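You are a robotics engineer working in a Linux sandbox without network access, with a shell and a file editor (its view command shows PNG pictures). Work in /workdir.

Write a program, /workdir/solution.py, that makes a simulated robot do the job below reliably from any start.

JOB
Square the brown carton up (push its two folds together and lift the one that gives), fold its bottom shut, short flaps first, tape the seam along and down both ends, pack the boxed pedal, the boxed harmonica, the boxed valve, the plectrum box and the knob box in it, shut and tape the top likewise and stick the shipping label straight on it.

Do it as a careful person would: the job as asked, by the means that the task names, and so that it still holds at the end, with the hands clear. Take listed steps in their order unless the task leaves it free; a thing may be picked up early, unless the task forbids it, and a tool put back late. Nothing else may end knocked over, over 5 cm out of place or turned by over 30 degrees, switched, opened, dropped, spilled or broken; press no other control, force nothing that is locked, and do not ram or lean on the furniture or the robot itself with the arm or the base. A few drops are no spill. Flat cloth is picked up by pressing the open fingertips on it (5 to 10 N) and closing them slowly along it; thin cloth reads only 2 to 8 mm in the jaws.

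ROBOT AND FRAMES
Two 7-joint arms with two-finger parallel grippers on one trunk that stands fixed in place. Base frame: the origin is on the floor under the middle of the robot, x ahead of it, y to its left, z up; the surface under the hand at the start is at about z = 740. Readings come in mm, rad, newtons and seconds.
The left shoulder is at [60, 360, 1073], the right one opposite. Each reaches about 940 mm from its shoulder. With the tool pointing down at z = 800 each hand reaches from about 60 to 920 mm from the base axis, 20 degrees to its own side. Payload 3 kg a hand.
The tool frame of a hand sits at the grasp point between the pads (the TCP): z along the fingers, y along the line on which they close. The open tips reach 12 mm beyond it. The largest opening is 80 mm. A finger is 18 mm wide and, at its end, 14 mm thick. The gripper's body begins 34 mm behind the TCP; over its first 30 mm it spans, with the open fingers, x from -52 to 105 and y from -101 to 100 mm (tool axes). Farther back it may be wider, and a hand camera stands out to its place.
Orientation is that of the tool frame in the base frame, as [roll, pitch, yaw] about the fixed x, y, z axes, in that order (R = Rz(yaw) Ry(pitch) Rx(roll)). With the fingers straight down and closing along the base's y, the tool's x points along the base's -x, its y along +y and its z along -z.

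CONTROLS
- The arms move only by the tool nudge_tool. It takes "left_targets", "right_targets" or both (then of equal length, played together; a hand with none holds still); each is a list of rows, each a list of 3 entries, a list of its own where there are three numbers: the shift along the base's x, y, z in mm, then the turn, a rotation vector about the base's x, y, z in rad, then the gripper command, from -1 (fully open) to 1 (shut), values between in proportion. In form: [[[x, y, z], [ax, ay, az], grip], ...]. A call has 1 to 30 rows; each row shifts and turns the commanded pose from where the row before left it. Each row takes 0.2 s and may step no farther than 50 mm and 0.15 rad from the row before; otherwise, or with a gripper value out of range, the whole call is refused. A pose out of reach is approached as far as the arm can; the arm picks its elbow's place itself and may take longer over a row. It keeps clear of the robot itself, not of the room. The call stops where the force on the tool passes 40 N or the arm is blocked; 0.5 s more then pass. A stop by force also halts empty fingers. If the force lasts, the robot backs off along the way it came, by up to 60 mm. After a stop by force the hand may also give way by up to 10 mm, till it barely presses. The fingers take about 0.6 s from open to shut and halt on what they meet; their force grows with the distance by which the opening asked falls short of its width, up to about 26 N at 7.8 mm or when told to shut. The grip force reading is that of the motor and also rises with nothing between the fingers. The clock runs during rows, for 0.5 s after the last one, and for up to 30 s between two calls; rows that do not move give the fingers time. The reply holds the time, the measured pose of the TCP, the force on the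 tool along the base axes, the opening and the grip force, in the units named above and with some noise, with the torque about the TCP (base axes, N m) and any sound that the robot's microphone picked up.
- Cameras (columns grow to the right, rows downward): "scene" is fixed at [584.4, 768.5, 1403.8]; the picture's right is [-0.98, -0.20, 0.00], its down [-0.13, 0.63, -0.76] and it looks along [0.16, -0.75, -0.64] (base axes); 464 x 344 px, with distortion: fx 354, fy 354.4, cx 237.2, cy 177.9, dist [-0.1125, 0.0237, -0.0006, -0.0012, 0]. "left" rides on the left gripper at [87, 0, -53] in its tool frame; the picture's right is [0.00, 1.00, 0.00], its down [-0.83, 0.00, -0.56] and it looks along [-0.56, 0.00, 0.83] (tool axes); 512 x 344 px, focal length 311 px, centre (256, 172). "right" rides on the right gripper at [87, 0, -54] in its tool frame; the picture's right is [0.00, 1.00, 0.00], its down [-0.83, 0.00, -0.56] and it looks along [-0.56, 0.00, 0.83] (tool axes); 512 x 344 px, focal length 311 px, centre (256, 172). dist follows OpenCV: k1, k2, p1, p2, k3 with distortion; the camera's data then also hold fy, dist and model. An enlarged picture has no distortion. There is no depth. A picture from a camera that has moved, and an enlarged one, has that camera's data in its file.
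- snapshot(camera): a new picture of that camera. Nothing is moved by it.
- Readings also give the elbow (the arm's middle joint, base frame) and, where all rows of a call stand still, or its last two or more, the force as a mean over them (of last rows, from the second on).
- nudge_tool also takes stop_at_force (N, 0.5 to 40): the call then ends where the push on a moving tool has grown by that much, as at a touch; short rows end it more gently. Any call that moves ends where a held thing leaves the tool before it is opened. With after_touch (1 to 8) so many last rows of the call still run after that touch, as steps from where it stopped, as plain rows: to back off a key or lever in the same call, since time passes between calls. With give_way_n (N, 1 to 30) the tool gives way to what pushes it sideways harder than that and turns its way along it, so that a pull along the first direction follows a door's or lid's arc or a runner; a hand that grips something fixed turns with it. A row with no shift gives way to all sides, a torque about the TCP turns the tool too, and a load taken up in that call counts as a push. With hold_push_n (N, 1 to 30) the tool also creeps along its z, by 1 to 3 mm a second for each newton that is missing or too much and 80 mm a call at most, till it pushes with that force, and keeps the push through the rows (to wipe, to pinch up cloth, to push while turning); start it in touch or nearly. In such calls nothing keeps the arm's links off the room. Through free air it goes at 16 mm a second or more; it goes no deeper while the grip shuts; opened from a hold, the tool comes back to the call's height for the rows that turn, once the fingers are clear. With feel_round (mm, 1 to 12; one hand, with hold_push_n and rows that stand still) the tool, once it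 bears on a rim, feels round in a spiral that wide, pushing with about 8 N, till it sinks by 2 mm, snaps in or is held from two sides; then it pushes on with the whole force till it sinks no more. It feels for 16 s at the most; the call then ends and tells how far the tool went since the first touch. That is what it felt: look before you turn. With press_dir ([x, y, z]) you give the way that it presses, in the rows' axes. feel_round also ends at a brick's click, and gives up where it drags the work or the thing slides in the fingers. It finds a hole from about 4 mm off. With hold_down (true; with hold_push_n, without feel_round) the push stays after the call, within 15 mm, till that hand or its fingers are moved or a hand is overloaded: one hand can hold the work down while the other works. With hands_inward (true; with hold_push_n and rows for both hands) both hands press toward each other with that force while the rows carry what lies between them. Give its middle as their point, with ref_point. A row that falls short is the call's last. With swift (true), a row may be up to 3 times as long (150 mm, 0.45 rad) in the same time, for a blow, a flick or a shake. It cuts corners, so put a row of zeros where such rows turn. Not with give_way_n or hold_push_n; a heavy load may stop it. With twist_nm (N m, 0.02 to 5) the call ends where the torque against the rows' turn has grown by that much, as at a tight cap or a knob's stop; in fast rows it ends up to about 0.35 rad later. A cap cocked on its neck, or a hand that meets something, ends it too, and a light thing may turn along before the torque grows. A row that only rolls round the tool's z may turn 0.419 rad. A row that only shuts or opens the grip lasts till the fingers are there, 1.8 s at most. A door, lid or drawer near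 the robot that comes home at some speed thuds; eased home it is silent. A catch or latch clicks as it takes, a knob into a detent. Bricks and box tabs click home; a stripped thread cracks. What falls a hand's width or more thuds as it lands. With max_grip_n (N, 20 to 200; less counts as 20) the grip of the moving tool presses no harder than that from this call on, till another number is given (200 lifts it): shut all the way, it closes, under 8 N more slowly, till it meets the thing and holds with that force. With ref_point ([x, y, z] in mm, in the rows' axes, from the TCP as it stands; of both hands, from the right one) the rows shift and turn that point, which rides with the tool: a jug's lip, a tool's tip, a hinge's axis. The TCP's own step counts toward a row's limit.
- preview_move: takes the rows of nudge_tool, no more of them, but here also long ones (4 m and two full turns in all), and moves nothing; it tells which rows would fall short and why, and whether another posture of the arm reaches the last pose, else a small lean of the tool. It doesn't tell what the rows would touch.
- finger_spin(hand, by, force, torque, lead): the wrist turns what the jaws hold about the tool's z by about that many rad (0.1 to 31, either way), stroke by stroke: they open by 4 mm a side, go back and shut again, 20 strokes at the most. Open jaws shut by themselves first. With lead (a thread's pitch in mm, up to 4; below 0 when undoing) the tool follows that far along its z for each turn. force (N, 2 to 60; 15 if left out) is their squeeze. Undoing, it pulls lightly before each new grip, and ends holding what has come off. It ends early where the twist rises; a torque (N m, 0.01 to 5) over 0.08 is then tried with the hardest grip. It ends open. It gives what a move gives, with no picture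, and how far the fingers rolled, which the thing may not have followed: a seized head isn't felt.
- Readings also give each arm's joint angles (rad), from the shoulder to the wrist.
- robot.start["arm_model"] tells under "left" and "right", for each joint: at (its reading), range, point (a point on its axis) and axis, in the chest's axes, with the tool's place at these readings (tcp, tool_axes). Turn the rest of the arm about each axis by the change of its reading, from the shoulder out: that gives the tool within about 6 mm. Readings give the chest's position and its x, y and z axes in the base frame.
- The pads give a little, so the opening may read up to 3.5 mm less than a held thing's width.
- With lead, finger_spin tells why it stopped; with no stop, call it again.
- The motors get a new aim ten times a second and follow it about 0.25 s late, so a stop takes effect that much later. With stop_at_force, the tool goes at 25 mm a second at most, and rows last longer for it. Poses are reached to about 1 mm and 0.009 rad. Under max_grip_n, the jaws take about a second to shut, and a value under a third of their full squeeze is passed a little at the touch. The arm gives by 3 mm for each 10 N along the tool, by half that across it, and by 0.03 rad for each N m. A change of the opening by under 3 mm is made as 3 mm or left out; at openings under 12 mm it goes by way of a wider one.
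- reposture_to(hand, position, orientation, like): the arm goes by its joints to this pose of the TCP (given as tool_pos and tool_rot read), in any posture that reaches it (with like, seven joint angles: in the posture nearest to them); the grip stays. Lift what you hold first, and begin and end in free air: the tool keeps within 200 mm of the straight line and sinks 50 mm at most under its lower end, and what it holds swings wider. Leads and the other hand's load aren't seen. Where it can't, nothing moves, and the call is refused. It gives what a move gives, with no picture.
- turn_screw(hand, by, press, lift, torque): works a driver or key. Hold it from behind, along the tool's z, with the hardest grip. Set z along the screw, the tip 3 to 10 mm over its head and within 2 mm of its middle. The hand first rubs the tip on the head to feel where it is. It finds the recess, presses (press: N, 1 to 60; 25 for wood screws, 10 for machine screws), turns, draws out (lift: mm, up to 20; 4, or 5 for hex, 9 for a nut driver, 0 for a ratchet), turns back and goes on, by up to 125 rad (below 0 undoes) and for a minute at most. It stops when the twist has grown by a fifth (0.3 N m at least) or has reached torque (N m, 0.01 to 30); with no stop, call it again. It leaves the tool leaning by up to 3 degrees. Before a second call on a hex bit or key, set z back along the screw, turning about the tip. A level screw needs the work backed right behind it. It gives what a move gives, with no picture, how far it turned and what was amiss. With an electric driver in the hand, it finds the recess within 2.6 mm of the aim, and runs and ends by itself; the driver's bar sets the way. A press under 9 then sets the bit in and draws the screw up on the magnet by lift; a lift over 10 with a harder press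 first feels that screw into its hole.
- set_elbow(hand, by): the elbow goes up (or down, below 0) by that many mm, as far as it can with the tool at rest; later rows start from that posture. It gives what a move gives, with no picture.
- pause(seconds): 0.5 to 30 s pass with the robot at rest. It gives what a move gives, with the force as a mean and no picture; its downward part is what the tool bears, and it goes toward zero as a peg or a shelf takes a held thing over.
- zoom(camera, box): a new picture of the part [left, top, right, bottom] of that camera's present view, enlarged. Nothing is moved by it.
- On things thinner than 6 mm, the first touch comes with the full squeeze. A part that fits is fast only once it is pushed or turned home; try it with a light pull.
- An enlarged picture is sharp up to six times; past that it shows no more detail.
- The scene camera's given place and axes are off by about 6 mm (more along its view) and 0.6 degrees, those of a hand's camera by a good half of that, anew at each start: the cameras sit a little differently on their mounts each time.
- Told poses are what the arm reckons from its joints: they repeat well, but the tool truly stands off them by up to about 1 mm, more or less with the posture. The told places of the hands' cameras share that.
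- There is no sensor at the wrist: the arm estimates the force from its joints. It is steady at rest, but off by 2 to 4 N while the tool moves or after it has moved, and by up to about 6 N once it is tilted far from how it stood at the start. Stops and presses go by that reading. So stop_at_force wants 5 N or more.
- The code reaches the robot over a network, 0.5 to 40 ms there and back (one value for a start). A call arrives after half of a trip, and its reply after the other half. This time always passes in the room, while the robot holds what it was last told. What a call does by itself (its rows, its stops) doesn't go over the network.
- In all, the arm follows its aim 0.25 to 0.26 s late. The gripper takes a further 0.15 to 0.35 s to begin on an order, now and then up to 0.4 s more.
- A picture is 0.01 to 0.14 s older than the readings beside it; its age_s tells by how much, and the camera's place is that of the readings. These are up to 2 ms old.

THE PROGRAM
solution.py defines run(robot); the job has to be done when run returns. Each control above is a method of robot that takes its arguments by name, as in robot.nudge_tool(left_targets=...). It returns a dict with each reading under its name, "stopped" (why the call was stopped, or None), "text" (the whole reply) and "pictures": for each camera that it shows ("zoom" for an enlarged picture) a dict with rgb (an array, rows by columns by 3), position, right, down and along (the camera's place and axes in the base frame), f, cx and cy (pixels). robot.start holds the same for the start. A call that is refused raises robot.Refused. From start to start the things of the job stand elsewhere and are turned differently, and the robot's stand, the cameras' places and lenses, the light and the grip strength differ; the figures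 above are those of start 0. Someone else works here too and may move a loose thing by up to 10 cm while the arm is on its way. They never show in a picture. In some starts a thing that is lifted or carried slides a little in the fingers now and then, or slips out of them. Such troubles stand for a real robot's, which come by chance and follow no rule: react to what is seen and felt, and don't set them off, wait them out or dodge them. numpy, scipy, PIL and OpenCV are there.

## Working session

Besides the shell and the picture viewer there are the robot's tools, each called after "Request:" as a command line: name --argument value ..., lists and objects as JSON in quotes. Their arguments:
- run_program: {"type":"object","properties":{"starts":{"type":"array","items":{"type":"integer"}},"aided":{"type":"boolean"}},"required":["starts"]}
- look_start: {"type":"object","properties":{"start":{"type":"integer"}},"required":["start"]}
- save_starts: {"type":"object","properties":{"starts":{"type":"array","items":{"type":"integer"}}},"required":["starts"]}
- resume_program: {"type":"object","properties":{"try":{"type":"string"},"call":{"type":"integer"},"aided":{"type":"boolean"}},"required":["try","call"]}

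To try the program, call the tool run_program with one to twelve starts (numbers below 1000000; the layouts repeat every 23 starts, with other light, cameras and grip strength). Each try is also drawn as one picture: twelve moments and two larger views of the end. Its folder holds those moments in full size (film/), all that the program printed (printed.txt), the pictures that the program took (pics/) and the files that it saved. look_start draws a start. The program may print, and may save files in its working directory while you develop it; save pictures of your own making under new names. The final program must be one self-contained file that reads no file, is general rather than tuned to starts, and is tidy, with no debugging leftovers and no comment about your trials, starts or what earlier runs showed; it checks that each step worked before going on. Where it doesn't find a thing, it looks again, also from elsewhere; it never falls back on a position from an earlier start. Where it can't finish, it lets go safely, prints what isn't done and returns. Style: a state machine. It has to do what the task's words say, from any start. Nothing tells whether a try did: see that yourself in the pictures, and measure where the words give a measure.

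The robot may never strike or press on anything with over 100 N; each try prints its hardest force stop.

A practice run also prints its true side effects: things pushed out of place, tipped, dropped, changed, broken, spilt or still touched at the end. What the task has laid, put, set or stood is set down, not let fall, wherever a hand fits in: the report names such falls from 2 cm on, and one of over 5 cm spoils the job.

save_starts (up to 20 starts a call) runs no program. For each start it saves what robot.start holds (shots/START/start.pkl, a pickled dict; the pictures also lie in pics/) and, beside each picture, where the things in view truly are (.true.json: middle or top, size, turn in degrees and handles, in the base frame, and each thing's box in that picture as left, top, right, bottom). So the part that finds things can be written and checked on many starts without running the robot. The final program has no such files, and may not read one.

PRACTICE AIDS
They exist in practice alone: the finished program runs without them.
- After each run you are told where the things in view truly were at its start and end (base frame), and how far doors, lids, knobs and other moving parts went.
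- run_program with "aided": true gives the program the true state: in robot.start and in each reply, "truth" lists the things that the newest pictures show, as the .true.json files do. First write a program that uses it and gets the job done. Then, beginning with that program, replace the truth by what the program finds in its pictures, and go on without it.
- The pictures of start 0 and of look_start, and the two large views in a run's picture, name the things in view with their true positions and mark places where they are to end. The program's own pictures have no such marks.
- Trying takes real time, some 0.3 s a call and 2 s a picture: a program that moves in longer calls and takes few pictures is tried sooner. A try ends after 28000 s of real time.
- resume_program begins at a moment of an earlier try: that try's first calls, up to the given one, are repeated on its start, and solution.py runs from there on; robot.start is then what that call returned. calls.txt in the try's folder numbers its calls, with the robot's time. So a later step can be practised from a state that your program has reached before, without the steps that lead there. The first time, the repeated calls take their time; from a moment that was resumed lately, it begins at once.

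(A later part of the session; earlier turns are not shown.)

View /workdir/tmp/m0.png

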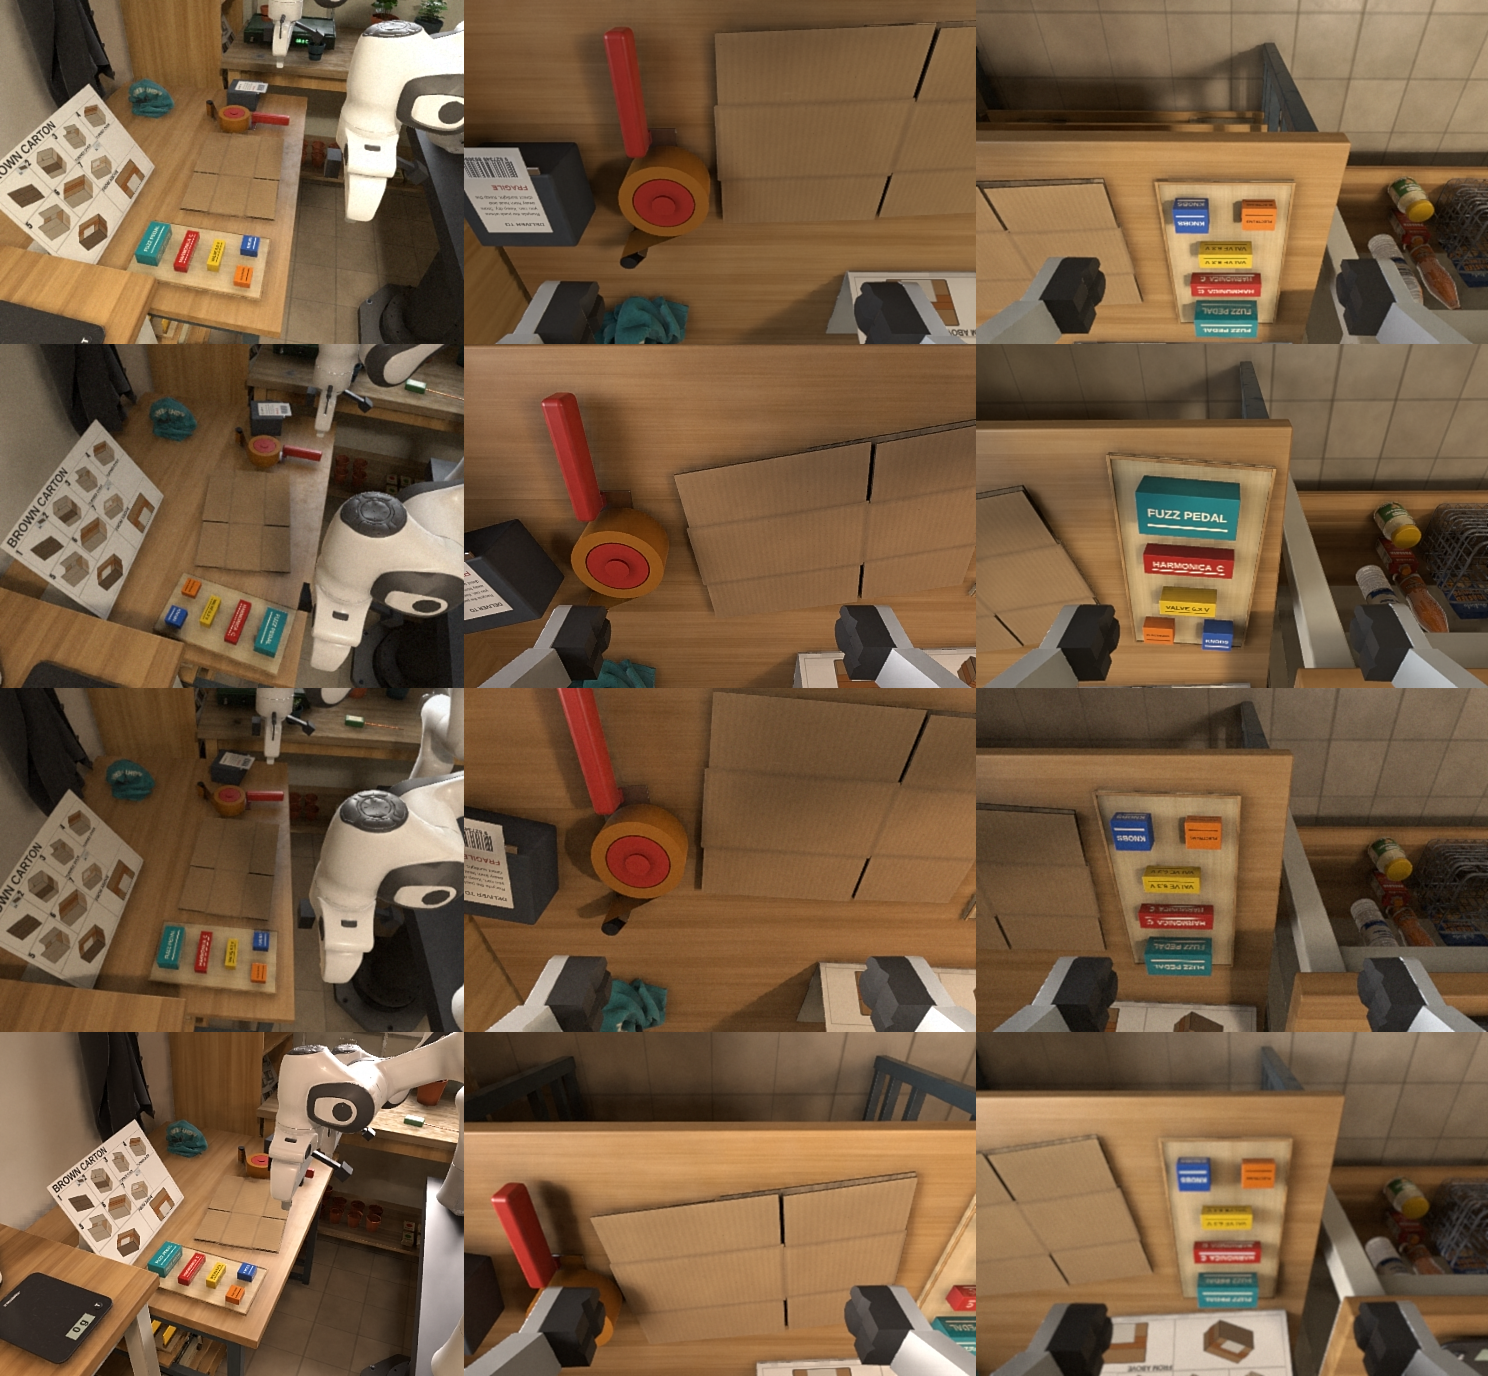

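```bash
cd /workdir; mkdir -p dev; cat > dev/lib0.py <<'EOF'
import math, pickle, time
import numpy as np, cv2
from scipy.spatial.transform import Rotation as Rot
np.set_printoptions(precision=1, suppress=True, linewidth=200)
DOWN = np.diag([-1., 1., -1.])
def V(*a): return np.array(a, float)
def unit(v):
    v = np.asarray(v, float); return v / np.linalg.norm(v)
def rot(axis, deg): return Rot.from_rotvec(unit(axis) * math.radians(deg)).as_matrix()
X, Y, Z = np.eye(3)
def frame(z, y=None, x=None):
    z = unit(z)
    if y is not None:
        x = unit(np.cross(y, z)); y = np.cross(z, x)
    else:
        y = unit(np.cross(z, x)); x = np.cross(y, z)
    return np.column_stack([x, y, z])
def grip_of(mm): return float(np.clip(1 - mm / 40., -1, 1))
class Bot:
    def __init__(s, robot):
        s.r = robot; s.last = robot.start
        s.g = {h: grip_of(robot.start[h + '_opening']) for h in ('left', 'right')}
        for h in s.g:
            if robot.start[h + '_finger_force'] > 8: s.g[h] = 1.0
        s.n = 0; s.truth = {}
        s.note(robot.start)
    def note(s, rep):
        for t in (rep.get('truth') or []) if not isinstance(rep.get('truth'), dict) else rep['truth'].get('things', []):
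            s.truth[t['name']] = t
        if 'left_tool_pos' in rep: s.last = rep
        return rep
    def pos(s, h): return V(*s.last[h + '_tool_pos'])
    def R(s, h): return Rot.from_euler('xyz', s.last[h + '_tool_rot']).as_matrix()
    def F(s, h): return V(*s.last[h + '_force'])
    def rows(s, h, wps, step, turn, n=None):
        p, R = s.pos(h), s.R(h); out = []
        for i, w in enumerate(wps):
            q = p if w[0] is None else V(*w[0]); Q = R if len(w) < 2 or w[1] is None else w[1]
            if len(w) > 2 and w[2] is not None: s.g[h] = grip_of(w[2])
            rv = Rot.from_matrix(Q @ R.T).as_rotvec()
            k = max(1, math.ceil(np.linalg.norm(q - p) / step), math.ceil(np.linalg.norm(rv) / turn))
            out.append((q - p, rv, s.g[h], k)); p, R = q, Q
        return out
    def go(s, left=None, right=None, step=45, turn=0.14, tail=0, quiet=False, **kw):
        plan = {h: s.rows(h, w if isinstance(w, list) else [w], step, turn) for h, w in (('left', left), ('right', right)) if w is not None}
        m = len(next(iter(plan.values())))
        rows = {h: [] for h in plan}
        for i in range(m):
            k = max(plan[h][i][3] for h in plan)
            for h in plan:
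                d, rv, g, _ = plan[h][i]
                rows[h] += [[(d / k).tolist(), (rv / k).tolist(), g]] * k
        for h in rows: rows[h] += [[[0, 0, 0], [0, 0, 0], s.g[h]]] * tail
        N = len(next(iter(rows.values())))
        for a in range(0, N, 30):
            rep = s.note(s.r.nudge_tool(**{h + '_targets': rows[h][a:a + 30] for h in rows}, **kw))
            if rep['stopped']: break
        if not quiet: s.show(list(plan), rep)
        return rep
    def show(s, hs, rep):
        print('t%.0f' % rep['time_s'], *['%s p%s F%s o%.1f g%.0f' % (h[0], s.pos(h), s.F(h), rep[h + '_opening'], rep[h + '_finger_force']) for h in hs], rep['stopped'] or '', rep.get('sound') or '')
    def snap(s, cam, name=None, box=None):
        rep = s.note(s.r.snapshot(camera=cam) if box is None else s.r.zoom(camera=cam, box=box))
        p = rep['pictures'][cam if box is None else 'zoom']
        if name:
            cv2.imwrite(name + '.png', p['rgb'][:, :, ::-1]); pickle.dump((p, rep.get('truth')), open(name + '.pkl', 'wb'))
        return p
def cam_pose(eye, target, up_hint):
    """tool pose that puts the hand camera at eye looking at target; picture's down ~ up_hint"""
    a = unit(V(*target) - V(*eye)); r = unit(np.cross(up_hint, a)); d = np.cross(a, r)
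    C = np.column_stack([r, d, a]); T = np.column_stack([[0, 1, 0], [-.826, 0, -.5636], [-.5636, 0, .826]])
    R = C @ T.T
    return V(*eye) - R @ V(87, 0, -53.5), R
EOF
cat > dev/mk.sh <<'EOF'
#!/bin/bash
# usage: mk.sh files...  -> concatenates into solution.py
cd /workdir; cat "$@" > solution.py; python3 -m py_compile solution.py
EOF
chmod +x dev/mk.sh
cat > dev/e1.py <<'EOF'
def run(robot):
    b = Bot(robot)
    print(robot.start.keys()); print(robot.start.get('truth'))
    print([a for a in dir(robot) if not a.startswith('_')])
    p, R = cam_pose((700, 90, 1100), (1030, 130, 850), X)
    rep = b.go(left=(p, R)); print(rep['text']); print(rep.keys(), list(rep.get('pictures', {})))
    b.snap('left', 'poster')
    b.snap('left', 'poster_a', [56, 20, 276, 168]); b.snap('left', 'poster_b', [236, 20, 456, 168])
    b.snap('left', 'poster_c', [56, 150, 276, 298]); b.snap('left', 'poster_d', [236, 150, 456, 298])
    b.go(left=((500, 300, 1000), DOWN))
    b.go(right=cam_pose((780, -290, 1050), (780, -290, 760), X)); b.snap('right', 'gun_top'); b.snap('right', 'gun_topz', [126,20,386,250])
    b.go(right=cam_pose((640, -400, 950), (800, -400, 780), X)); b.snap('right', 'feeder')
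    b.go(right=cam_pose((790, -150, 920), (800, -290, 770), -Y)); b.snap('right', 'gun_side')
    for k,v in b.truth.items(): print(v)
EOF
dev/mk.sh dev/lib0.py dev/e1.py
```

```text
(no output)
```

Request:
run_program --starts '[0]' --aided true

```text
start 0: the program ran to its end; ended at 13 s after 14 calls; force stops 0; side effects: none; picture: runs/003_start0/film.png
truly, at the start (base frame, mm): brown carton middle [740.0, 44.0, 742.0], turned -88.0 degrees; boxed pedal middle [875.0, 295.0, 764.0], turned -90.0 degrees; brown carton inside top [695.0, 42.0, 818.0], turned -88.0 degrees; boxed harmonica middle [795.0, 295.0, 757.0], turned -90.0 degrees; boxed valve middle [725.0, 295.0, 759.0], turned -90.0 degrees; plectrum box middle [655.0, 337.0, 756.0], turned -90.0 degrees; knob box middle [655.0, 253.0, 758.0], turned -90.0 degrees; shipping label middle [774.0, -450.0, 815.0], turned -90.0 degrees; brown carton back bottom flap middle [657.0, -109.0, 751.0], turned to 0.0 degrees (shut 90.0, open 0.0); red tape gun middle [770.0, -290.0, 769.0], turned 0.0 degrees; brown carton back wall middle [745.0, -106.0, 751.0], turned to 178.0 degrees (shut 90.0, open 0.0); brown carton back top flap middle [834.0, -103.0, 751.0], turned to 0.0 degrees (shut 90.0, open 0.0); brown carton left bottom flap middle [654.0, 76.0, 748.0], turned to 0.0 degrees (shut 90.0, open 0.0); goods board middle [765.0, 295.0, 744.0], turned -90.0 degrees; brown carton front bottom flap middle [651.0, 40.0, 742.0], turned to 0.0 degrees (shut 90.0, open 0.0); label feeder middle [800.0, -450.0, 777.0], turned -90.0 degrees
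truly, at the end (base frame, mm): brown carton middle [740.0, 44.0, 742.0], turned -88.0 degrees; boxed pedal middle [875.0, 295.0, 764.0], turned -90.0 degrees; brown carton inside top [695.0, 42.0, 818.0], turned -88.0 degrees; boxed harmonica middle [795.0, 295.0, 757.0], turned -90.0 degrees; boxed valve middle [725.0, 295.0, 759.0], turned -90.0 degrees; plectrum box middle [655.0, 337.0, 756.0], turned -90.0 degrees; knob box middle [655.0, 253.0, 758.0], turned -90.0 degrees; shipping label middle [774.0, -450.0, 815.0], turned -90.0 degrees; red tape gun middle [770.0, -290.0, 769.0], turned 0.0 degrees; brown carton right wall middle [747.0, -141.0, 744.0], turned to 2.0 degrees (shut 90.0, open 0.0); brown carton right top flap middle [832.0, -138.0, 744.0], turned to -0.0 degrees (shut 90.0, open 0.0); brown carton back wall middle [745.0, -106.0, 751.0], turned to 178.0 degrees (shut 90.0, open 0.0); brown carton back top flap middle [834.0, -103.0, 751.0], turned to 0.0 degrees (shut 90.0, open 0.0); brown carton right bottom flap middle [662.0, -144.0, 744.0], turned to -0.0 degrees (shut 90.0, open 0.0); label feeder middle [800.0, -450.0, 777.0], turned -90.0 degrees; brown carton back bottom flap middle [657.0, -109.0, 751.0], turned to 0.0 degrees (shut 90.0, open 0.0)
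truly, parts that move: brown carton back bottom flap turns from 90 (shut) to 0 (open) degrees: 0 at the start, 0 to 0 on the way, 0 at the end; brown carton back wall turns from 90 (shut) to 0 (open) degrees: 178 at the start, 178 to 178 on the way, 178 at the end; brown carton back top flap turns from 90 (shut) to 0 (open) degrees: 0 at the start, 0 to 0 on the way, 0 at the end; brown carton left bottom flap turns from 90 (shut) to 0 (open) degrees: 0 at the start, 0 to 0 on the way, 0 at the end; brown carton front bottom flap turns from 90 (shut) to 0 (open) degrees: 0 at the start, 0 to 0 on the way, 0 at the end; brown carton left top flap turns from 90 (shut) to 0 (open) degrees: 0 at the start, 0 to 0 on the way, 0 at the end; brown carton left wall turns from 90 (shut) to 0 (open) degrees: 2 at the start, 2 to 2 on the way, 2 at the end; brown carton front top flap turns from 90 (shut) to 0 (open) degrees: 0 at the start, 0 to 0 on the way, 0 at the end
1.0], 'moves': 'turns', 'axis': [-1.0, -0.04, 0.0], 'pivot': [750.0, -216.0, 749.0], 'now': 178.0, 'shut_open': [90.0, 0.0]}
{'name': 'brown carton back top flap', 'centre': [834.0, -103.0, 751.0], 'handles': [[864.0, -102.0, 751.0]], 'moves': 'turns', 'axis': [-0.04, 1.0, 0.0], 'pivot': [796.0, -104.0, 751.0], 'now': 0.0, 'shut_open': [90.0, 0.0]}
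{'name': 'brown carton left bottom flap', 'centre': [654.0, 76.0, 748.0], 'handles': [[625.0, 51.0, 749.0]], 'moves': 'turns', 'axis': [0.04, -1.0, 0.03], 'pivot': [692.0, 77.0, 748.0], 'now': 0.0, 'shut_open': [90.0, 0.0]}
{'name': 'goods board', 'centre': [765.0, 295.0, 744.0], 'size': [170.0, 310.0, 9.0], 'yaw': -90.0, 'tilt': 0, 'foot_top_z': [740.0, 749.0]}
{'name': 'brown carton front bottom flap', 'centre': [651.0, 40.0, 742.0], 'handles': [[620.0, 75.0, 742.0]], 'moves': 'turns', 'axis': [-0.04, 1.0, 0.0], 'pivot': [689.0, 42.0, 742.0], 'now': 0.0, 'shut_open': [90.0, 0.0]}
{'name': 'label feeder', 'centre': [800.0, -450.0, 777.0], 'size': [120.0, 118.0, 75.0], 'yaw': -90.0, 'tilt': 0, 'foot_top_z': [740.0, 815.0]}
{'name': 'brown carton left top flap', 'centre': [824.0, 82.0, 748.0], 'handles': [[853.0, 83.0, 748.0]], 'moves': 'turns', 'axis': [-0.04, 1.0, -0.03], 'pivot': [785.0, 81.0, 748.0], 'now': 0.0, 'shut_open': [90.0, 0.0]}
{'name': 'brown carton left wall', 'centre': [739.0, 79.0, 748.0], 'moves': 'turns', 'axis': [-1.0, -0.04, 0.0], 'pivot': [741.0, 4.0, 749.0], 'now': 2.0, 'shut_open': [90.0, 0.0]}
{'name': 'brown carton front top flap', 'centre': [829.0, 47.0, 742.0], 'handles': [[859.0, 48.0, 742.0]], 'moves': 'turns', 'axis': [0.04, -1.0, 0.0], 'pivot': [791.0, 46.0, 742.0], 'now': 0.0, 'shut_open': [90.0, 0.0]}
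{'name': 'brown carton right wall', 'centre': [747.0, -141.0, 744.0], 'moves': 'turns', 'axis': [-1.0, -0.04, 0.0], 'pivot': [744.0, -66.0, 743.0], 'now': 2.0, 'shut_open': [90.0, 0.0]}
{'name': 'brown carton right top flap', 'centre': [832.0, -138.0, 744.0], 'handles': [[861.0, -137.0, 744.0]], 'moves': 'turns', 'axis': [0.04, -1.0, 0.03], 'pivot': [793.0, -139.0, 744.0], 'now': -0.0, 'shut_open': [90.0, 0.0]}
{'name': 'brown carton right bottom flap', 'centre': [662.0, -144.0, 744.0], 'handles': [[631.0, -121.0, 744.0]], 'moves': 'turns', 'axis': [-0.04, 1.0, -0.03], 'pivot': [700.0, -143.0, 744.0], 'now': -0.0, 'shut_open': [90.0, 0.0]}
{'name': 'cress seedling', 'centre': [550.0, -670.0, 913.0], 'size': [70.0, 67.0, 106.0], 'yaw': 80.0, 'tilt': 0, 'foot_top_z': [860.0, 966.0]}
```

```bash
cd /workdir; ls runs/003_start0 runs/003_start0/*/; grep -v "^{'name" runs/003_start0/printed.txt | cut -c1-600; cat runs/003_start0/calls.txt | cut -c1-200
cat > dev/mont.py <<'EOF'
import sys,cv2,numpy as np
# mont.py out cols scale files...
out,cols,sc=sys.argv[1],int(sys.argv[2]),float(sys.argv[3]); ims=[cv2.imread(f) for f in sys.argv[4:]]
names=[f.split('/')[-1] for f in sys.argv[4:]]
W=int(512*sc);H=int(344*sc)
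T=[]
for im,n in zip(ims,names):
    k=min(W/im.shape[1],H/im.shape[0]); im=cv2.resize(im,None,fx=k,fy=k,interpolation=cv2.INTER_CUBIC if k>1 else cv2.INTER_AREA)
    t=np.zeros((H,W,3),np.uint8); t[:im.shape[0],:im.shape[1]]=im[:H,:W]; cv2.putText(t,n[:-4],(3,12),0,0.45,(0,255,255),1); T.append(t)
while len(T)%cols: T.append(np.zeros((H,W,3),np.uint8))
cv2.imwrite(out,np.vstack([np.hstack(T[i:i+cols]) for i in range(0,len(T),cols)]))
EOF
find runs/003_start0 -name 'poster*'
```

```text
runs/003_start0:
calls.txt
feeder.pkl
feeder.png
film
film.png
gun_side.pkl
gun_side.png
gun_top.pkl
gun_top.png
gun_topz.pkl
gun_topz.png
pics
poster.pkl
poster.png
poster_a.pkl
poster_a.png
poster_b.pkl
poster_b.png
poster_c.pkl
poster_c.png
poster_d.pkl
poster_d.png
printed.txt
solution.py

runs/003_start0/film/:
00_0s.png
01_0s.png
02_7s.png
03_7s.png
04_7s.png
05_7s.png
06_13s.png
07_13s.png
08_13s.png
09_13s.png
10_13s.png
11_13s.png

runs/003_start0/pics/:
000_left.json
000_left.png
000_right.json
000_right.png
000_scene.json
000_scene.png
002_left.json
002_left.png
003_zoom.json
003_zoom.png
004_zoom.json
004_zoom.png
005_zoom.json
005_zoom.png
006_zoom.json
006_zoom.png
010_right.json
010_right.png
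011_zoom.json
011_zoom.png
013_right.json
013_right.png
016_right.json
016_right.png
dict_keys(['stopped', 'text', 'time_s', 'left_tool_pos', 'left_tool_rot', 'left_force', 'left_wrist_torque', 'left_opening', 'left_finger_force', 'left_joint angles', 'left_elbow', 'right_tool_pos', 'right_tool_rot', 'right_force', 'right_wrist_torque', 'right_opening', 'right_finger_force', 'right_joint angles', 'right_elbow', 'chest position', 'chest axes', 'truth', 'pictures', 'arm_model'])
[{'name': 'brown carton', 'centre': [740.0, 44.0, 742.0], 'size': [220.0, 101.0, 4.0], 'yaw': -88.0, 'tilt': 0, 'foot_top_z': [740.0, 743.0]}, {'name': 'boxed pedal', 'centre': [875.0, 295.0, 764.0], 'size': [100.0, 50.0, 36.0], 'yaw': -90.0, 'tilt': 0, 'foot_top_z': [746.0, 782.0]}, {'name': 'brown carton inside', 'top': [695.0, 42.0, 818.0], 'size': [208.0, 138.0], 'yaw': -88.0}, {'name': 'boxed harmonica', 'centre': [795.0, 295.0, 757.0], 'size': [105.0, 30.0, 22.0], 'yaw': -90.0, 'tilt': 0, 'foot_top_z': [746.0, 768.0]}, {'name': 'boxed valve', 'centre': [725.0, 295.0, 759.0], 'size': [72.
['Refused', 'start']
t2 l p[ 799.5   94.3 1077.9] F[-0.7 -0.7 -2. ] o80.0 g0  
time_s: 2.3
left_tool_pos: [799.5, 94.3, 1077.9]
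left_tool_rot: [2.974, 0.311, 3.086]
left_force: [-0.7, -0.7, -2.0]
left_wrist_torque: [0.23, 0.15, -0.01]
left_opening: 80.0
left_finger_force: 0.0
left_joint angles: [0.3, 0.672, 0.154, 1.152, -0.401, 1.119, 0.52]
left_elbow: [305.2, 271.0, 1270.0]
right_tool_pos: [650.7, -208.5, 1035.2]
right_tool_rot: [3.142, 0.002, 3.14]
right_force: [-0.5, -0.6, -1.9]
right_wrist_torque: [0.0, 0.02, 0.09]
right_opening: 80.0
right_finger_force: 0.0
right_joint angles: [0.176, 0.216, 0.079, 1.881, -0.019, 1.042, 0.265]
right_elbow: [205.0, -326.9, 1364.0]
left joints allow a turn about the tool's z of: [4.363, -1.571]
chest position: [-0.3, 0.3, 1073.1]
chest axes: [[1.0, 0.0, 0.0002], [0.0, 1.0, -0.0002], [-0.0002, 0.0002, 1.0]]
dict_keys(['stopped', 'text', 'time_s', 'left_tool_pos', 'left_tool_rot', 'left_force', 'left_wrist_torque', 'left_opening', 'left_finger_force', 'left_joint angles', 'left_elbow', 'right_tool_pos', 'right_tool_rot', 'right_force', 'right_wrist_torque', 'right_opening', 'right_finger_force', 'right_joint angles', 'right_elbow', "left joints allow a turn about the tool's z of", 'chest position', 'chest axes', 'truth', 'pictures']) []
t5 l p[499.3 299.9 998.8] F[ 2.8 -1.6 -2. ] o80.0 g0  
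t7 r p[ 763.3 -262.1  983.7] F[-2.1 -0.5  0.5] o80.0 g0  
t10 r p[ 734.2 -399.1  910.8] F[-0.3 -0.4 -2.3] o80.0 g0  
t13 r p[ 793.  -245.5  881.9] F[-1.3 -0.5 -1.9] o80.0 g0  
1 2.3 s nudge_tool
2 2.3 s snapshot
3 2.4 s zoom
4 2.4 s zoom
5 2.4 s zoom
6 2.5 s zoom
7 4.9 s nudge_tool
8 6.8 s nudge_tool
9 6.8 s snapshot
10 6.8 s zoom
11 9.5 s nudge_tool
12 9.6 s snapshot
13 13.2 s nudge_tool
14 13.2 s snapshot
runs/003_start0/poster_b.pkl
runs/003_start0/poster_d.png
runs/003_start0/poster_c.pkl
runs/003_start0/poster_a.png
runs/003_start0/poster_b.png
runs/003_start0/poster_a.pkl
runs/003_start0/poster_d.pkl
runs/003_start0/poster.png
runs/003_start0/poster.pkl
runs/003_start0/poster_c.png
```

```bash
cd /workdir/runs/003_start0; python3 ../../dev/mont.py /workdir/tmp/a.png 2 1.5 poster_a.png poster_b.png poster_c.png poster_d.png; python3 ../../dev/mont.py /workdir/tmp/b.png 2 1.5 poster.png gun_topz.png feeder.png gun_side.png
```

```text
(no output)
```

View /workdir/tmp/a.png

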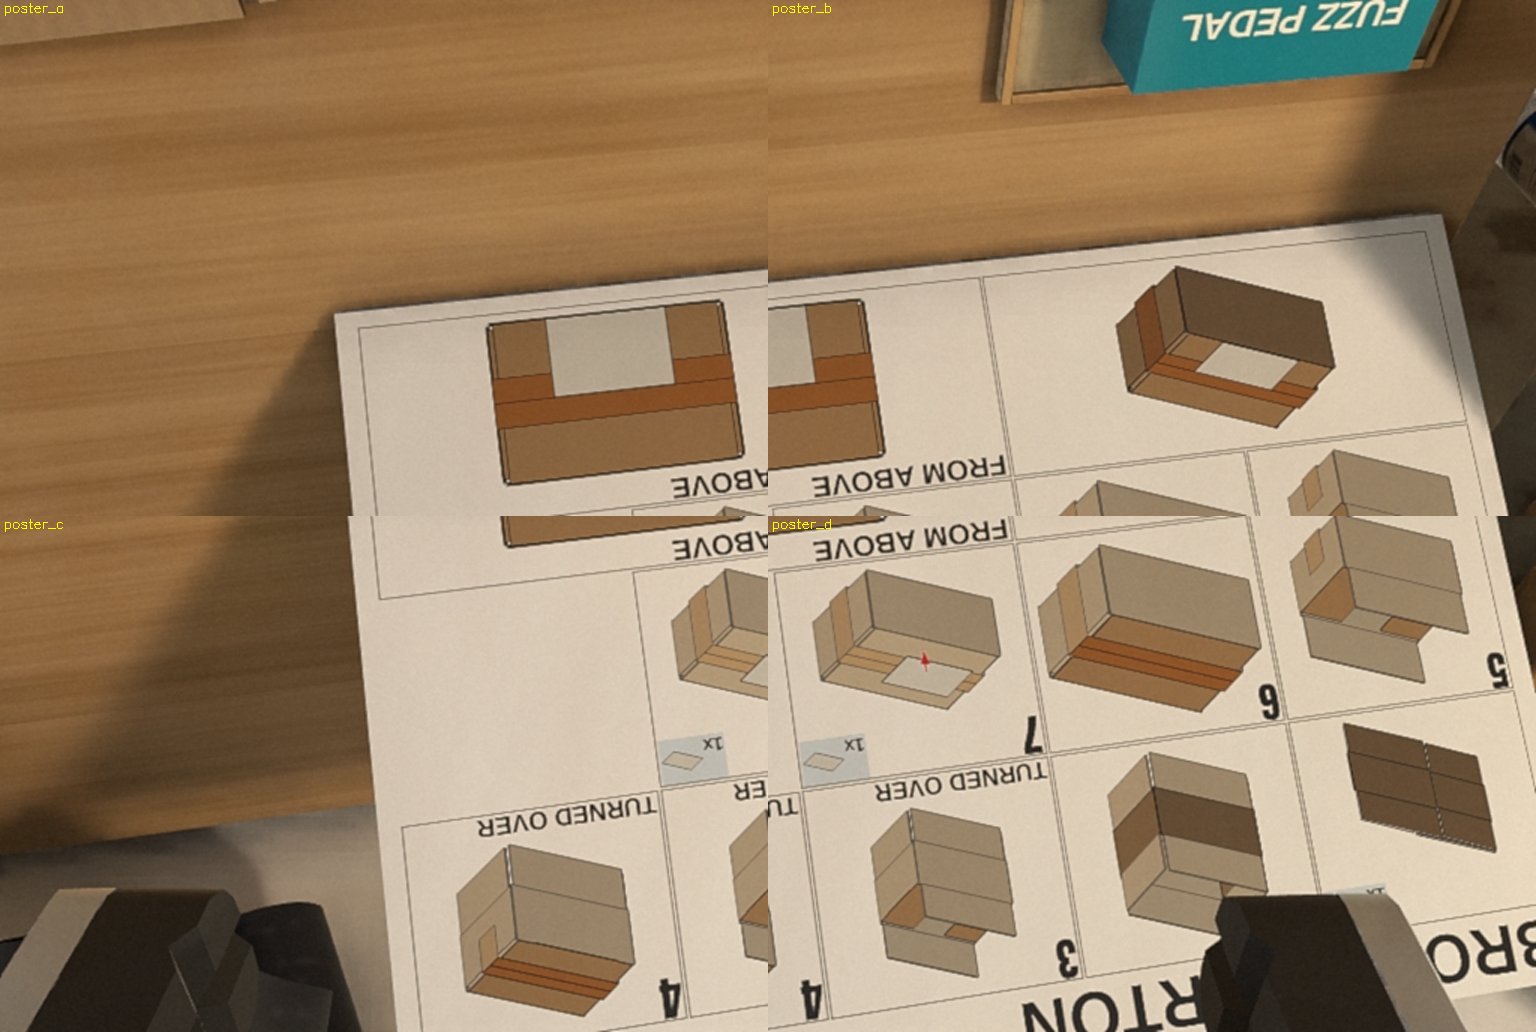

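View /workdir/tmp/b.png

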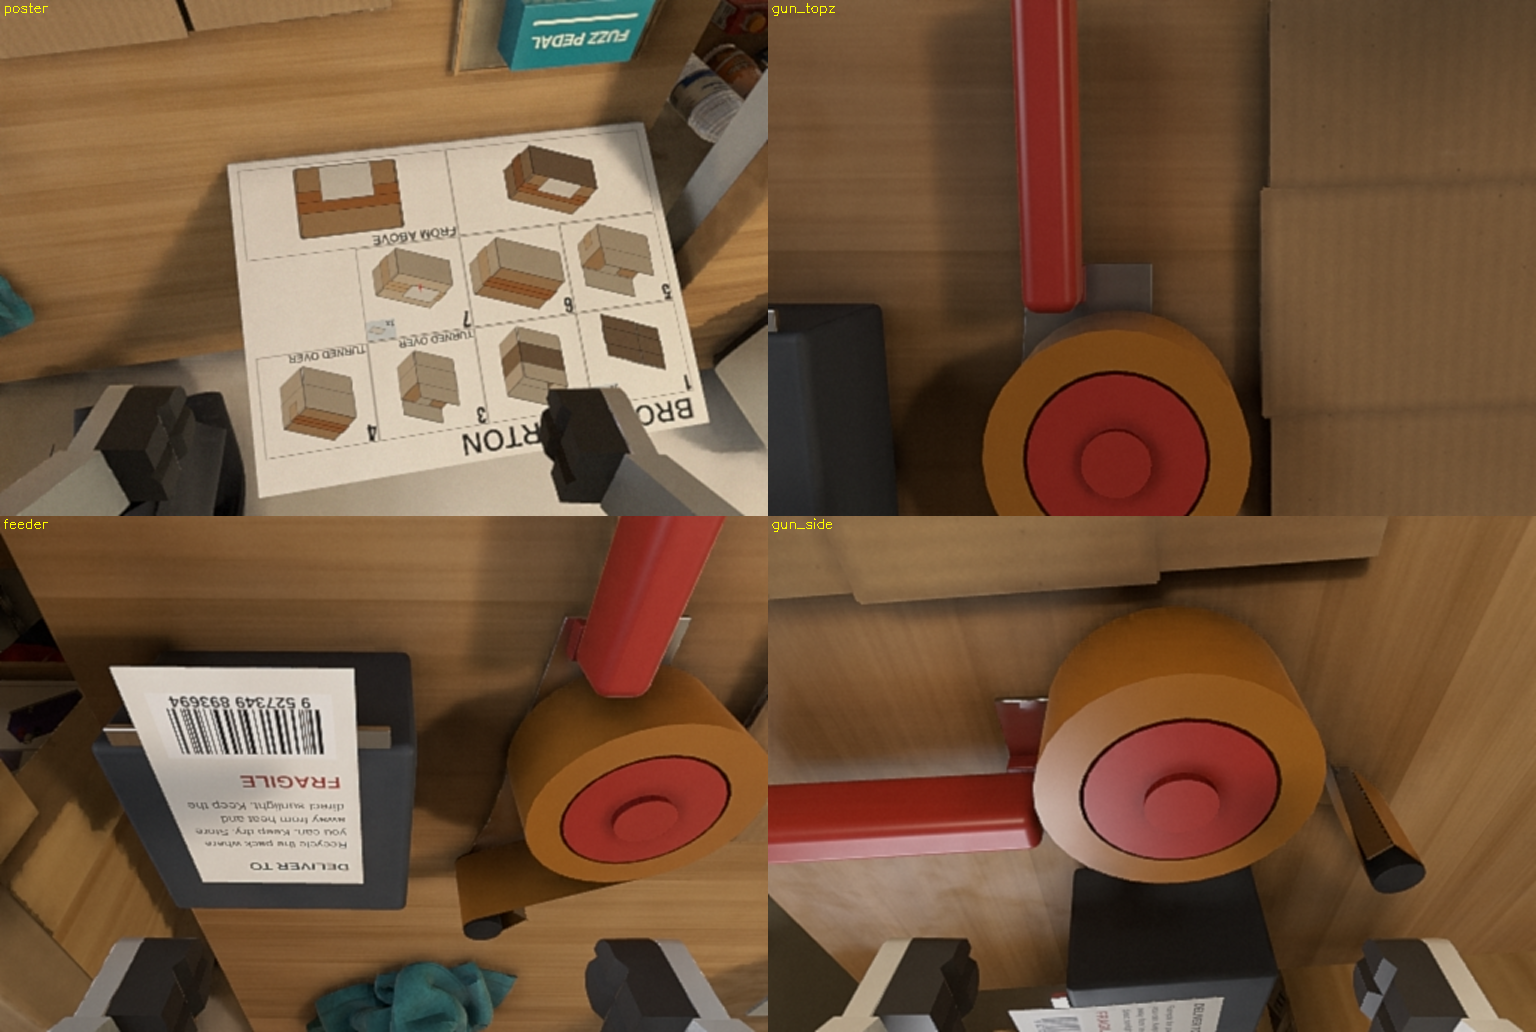

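```bash
cd /workdir; cat > dev/e2.py <<'EOF'
def run(robot):
    b = Bot(robot)
    b.go(right=cam_pose((905, -335, 1000), (905, -335, 760), X)); b.snap('right', 'g1', [196,132,316,212])
    b.go(right=cam_pose((730, -300, 1000), (730, -300, 760), X)); b.snap('right', 'g2')
    b.go(right=cam_pose((900, -170, 880), (905, -335, 770), -Y)); b.snap('right', 'g3', [176,118,336,226])
    b.go(right=cam_pose((660, -130, 880), (700, -307, 770), -Y)); b.snap('right', 'g4')
    b.go(right=((650,-300,1000),DOWN))
    b.go(left=((600,150,1000),DOWN,0))
    b.go(right=cam_pose((600, -250, 1040), (600, 150, 1040), -Z)); b.snap('right', 'h1')
    b.go(left=((600,150,1000),rot(Z,-90)@DOWN,80))
    b.snap('right', 'h2')
EOF
dev/mk.sh dev/lib0.py dev/e2.py
```

```text
(no output)
```

Request:
run_program --starts '[0]'

```text
start 0: the program ran to its end; ended at 21 s after 14 calls; force stops 0; side effects: none; picture: runs/004_start0/film.png
truly, at the start (base frame, mm): brown carton middle [740.0, 44.0, 742.0], turned -88.0 degrees; boxed pedal middle [875.0, 295.0, 764.0], turned -90.0 degrees; brown carton inside top [695.0, 42.0, 818.0], turned -88.0 degrees; boxed harmonica middle [795.0, 295.0, 757.0], turned -90.0 degrees; boxed valve middle [725.0, 295.0, 759.0], turned -90.0 degrees; plectrum box middle [655.0, 337.0, 756.0], turned -90.0 degrees; knob box middle [655.0, 253.0, 758.0], turned -90.0 degrees; shipping label middle [774.0, -450.0, 815.0], turned -90.0 degrees; brown carton back bottom flap middle [657.0, -109.0, 751.0], turned to 0.0 degrees (shut 90.0, open 0.0); red tape gun middle [770.0, -290.0, 769.0], turned 0.0 degrees; brown carton back wall middle [745.0, -106.0, 751.0], turned to 178.0 degrees (shut 90.0, open 0.0); brown carton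 back top flap middle [834.0, -103.0, 751.0], turned to 0.0 degrees (shut 90.0, open 0.0); brown carton left bottom flap middle [654.0, 76.0, 748.0], turned to 0.0 degrees (shut 90.0, open 0.0); goods board middle [765.0, 295.0, 744.0], turned -90.0 degrees; brown carton front bottom flap middle [651.0, 40.0, 742.0], turned to 0.0 degrees (shut 90.0, open 0.0); label feeder middle [800.0, -450.0, 777.0], turned -90.0 degrees
truly, at the end (base frame, mm): brown carton middle [740.0, 44.0, 742.0], turned -88.0 degrees; boxed pedal middle [875.0, 295.0, 764.0], turned -90.0 degrees; brown carton inside top [695.0, 42.0, 818.0], turned -88.0 degrees; boxed harmonica middle [795.0, 295.0, 757.0], turned -90.0 degrees; boxed valve middle [725.0, 295.0, 759.0], turned -90.0 degrees; plectrum box middle [655.0, 337.0, 756.0], turned -90.0 degrees; knob box middle [655.0, 253.0, 758.0], turned -90.0 degrees; shipping label middle [774.0, -450.0, 815.0], turned -90.0 degrees; brown carton back bottom flap middle [657.0, -109.0, 751.0], turned to 0.0 degrees (shut 90.0, open 0.0); brown carton left bottom flap middle [654.0, 76.0, 748.0], turned to 0.0 degrees (shut 90.0, open 0.0); brown carton front bottom flap middle [651.0, 40.0, 742.0], turned to 0.0 degrees (shut 90.0, open 0.0); brown carton back wall middle [745.0, -106.0, 751.0], turned to 178.0 degrees (shut 90.0, open 0.0); brown carton left wall middle [739.0, 79.0, 748.0], turned to 2.0 degrees (shut 90.0, open 0.0); red tape gun middle [770.0, -290.0, 769.0], turned 0.0 degrees; goods board middle [765.0, 295.0, 744.0], turned -90.0 degrees; brown carton left top flap middle [824.0, 82.0, 748.0], turned to 0.0 degrees (shut 90.0, open 0.0)
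truly, parts that move: brown carton back bottom flap turns from 90 (shut) to 0 (open) degrees: 0 at the start, 0 to 0 on the way, 0 at the end; brown carton back wall turns from 90 (shut) to 0 (open) degrees: 178 at the start, 178 to 178 on the way, 178 at the end; brown carton back top flap turns from 90 (shut) to 0 (open) degrees: 0 at the start, 0 to 0 on the way, 0 at the end; brown carton left bottom flap turns from 90 (shut) to 0 (open) degrees: 0 at the start, 0 to 0 on the way, 0 at the end; brown carton front bottom flap turns from 90 (shut) to 0 (open) degrees: 0 at the start, 0 to 0 on the way, 0 at the end; brown carton front top flap turns from 90 (shut) to 0 (open) degrees: 0 at the start, 0 to 0 on the way, 0 at the end; brown carton right wall turns from 90 (shut) to 0 (open) degrees: 2 at the start, 2 to 2 on the way, 2 at the end; brown carton right top flap turns from 90 (shut) to 0 (open) degrees: -0 at the start, -0 to -0 on the way, -0 at the end
t2 r p[ 790.5 -268.5  974.4] F[-1.2 -0.3 -2.2] o80.0 g0  
t3 r p[ 788.2 -269.6  971.6] F[-0.9  0.4 -1.7] o80.0 g0  
t5 r p[ 855.1 -271.   903.4] F[-1.2 -0.2 -1.8] o80.0 g0  
t8 r p[ 666.2 -231.6  864.8] F[-0.6  0.7 -1.9] o80.0 g0  
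t12 r p[ 650.3 -299.  1000. ] F[-1.3 -1.5 -2.5] o80.0 g0  
t13 l p[ 599.9  149.4 1000. ] F[ 0.   1.4 -1. ] o0.0 g20  
t18 r p[ 600.6 -158.1  997.8] F[-3.7  0.8 -3.7] o80.0 g0  
t21 l p[600.  150.5 999.9] F[-0.2  1.1 -2.1] o79.6 g0
```

```bash
cd /workdir/runs/004_start0; python3 ../../dev/mont.py /workdir/tmp/a.png 2 1.3 g3.png g4.png h1.png h2.png
```

```text
(no output)
```

View /workdir/tmp/a.png

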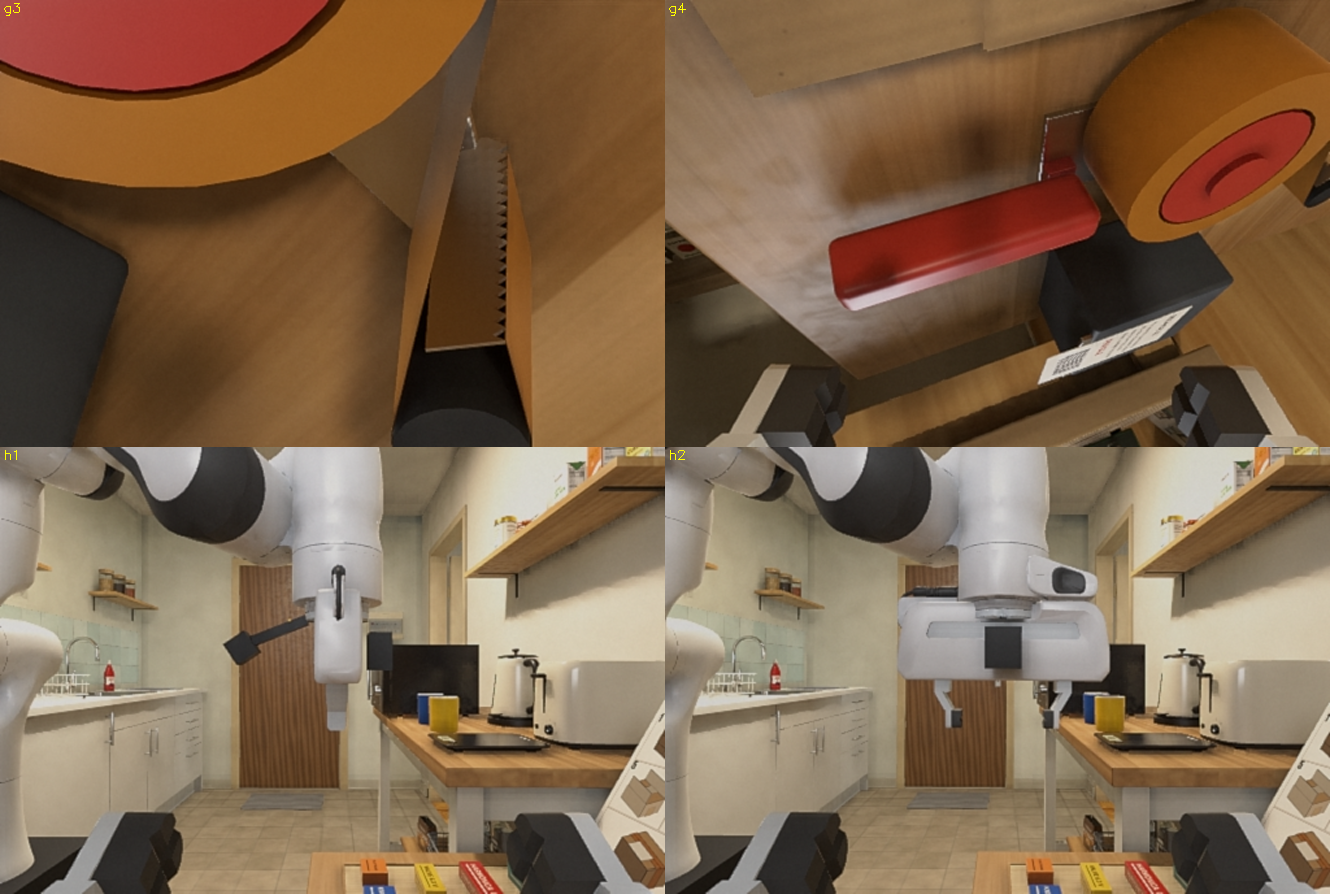

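```bash
cd /workdir; cat > dev/vis.py <<'EOF'
import pickle, json, numpy as np, cv2
def load(f):
    if f.endswith('.pkl'): return pickle.load(open(f,'rb'))[0]
    p=json.load(open(f[:-4]+'.json')); p={k:np.array(v) if isinstance(v,list) else v for k,v in p.items()}
    p['rgb']=cv2.imread(f)[:,:,::-1].copy(); return p
def proj(p,P):
    d=np.asarray(P,float)-p['position']; z=d@p['along']; x=d@p['right']/z; y=d@p['down']/z
    if p.get('dist') is not None:
        k1,k2,p1,p2,k3=p['dist']; r=x*x+y*y; f=1+k1*r+k2*r*r+k3*r**3
        x,y=x*f+2*p1*x*y+p2*(r+2*x*x), y*f+p1*(r+2*y*y)+2*p2*x*y
    return np.stack([p['cx']+p['f']*x,p['cy']+p.get('fy',p['f'])*y],-1)
def ray(p,u,v):
    d=p['along']+(u-p['cx'])/p['f']*p['right']+(v-p['cy'])/p['f']*p['down']; return d/np.linalg.norm(d)
def onz(p,u,v,z):
    d=ray(p,u,v); return p['position']+d*(z-p['position'][2])/d[2]
def plane(p,o,a,b,na,nb,s=1.0,grid=10):
    """image of plane: columns along a, rows along b; s px per mm"""
    i,j=np.meshgrid(np.arange(int(na*s))/s,np.arange(int(nb*s))/s)
    P=np.asarray(o,float)+i[...,None]*np.asarray(a,float)+j[...,None]*np.asarray(b,float)
    uv=(proj(p,P)-0.5).astype(np.float32)
    im=cv2.remap(p['rgb'],uv[...,0],uv[...,1],cv2.INTER_CUBIC)[:,:,::-1].copy()
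    if grid:
        for x in np.arange(0,na,grid):
            for y in np.arange(0,nb,grid): cv2.circle(im,(int(x*s),int(y*s)),1,(255,255,0),-1)
        ia,ib=np.argmax(np.abs(a)),np.argmax(np.abs(b))
        for x in np.arange(0,na,grid*2): cv2.putText(im,'%d'%(o[ia]+x*a[ia]),(int(x*s),10),0,0.33,(255,255,255),1)
        for y in np.arange(grid*2,nb,grid*2): cv2.putText(im,'%d'%(o[ib]+y*b[ib]),(0,int(y*s)),0,0.33,(255,255,255),1)
    return im
EOF
python3 -c "
import sys; sys.path.insert(0,'dev')
from vis import *
A=[]
for f in ['runs/003_start0/gun_top.pkl','runs/003_start0/feeder.pkl','runs/003_start0/gun_side.pkl']:
    p=load(f); A.append(plane(p,(740,-220,794),(1,0,0),(0,-1,0),200,150,3.5))
A.append(plane(load('runs/003_start0/gun_top.pkl'),(600,-220,785),(1,0,0),(0,-1,0),200,150,3.5))
cv2.imwrite('tmp/a.png',np.vstack([np.hstack(A[:2]),np.hstack(A[2:])]))
"
```

```text
(no output)
```

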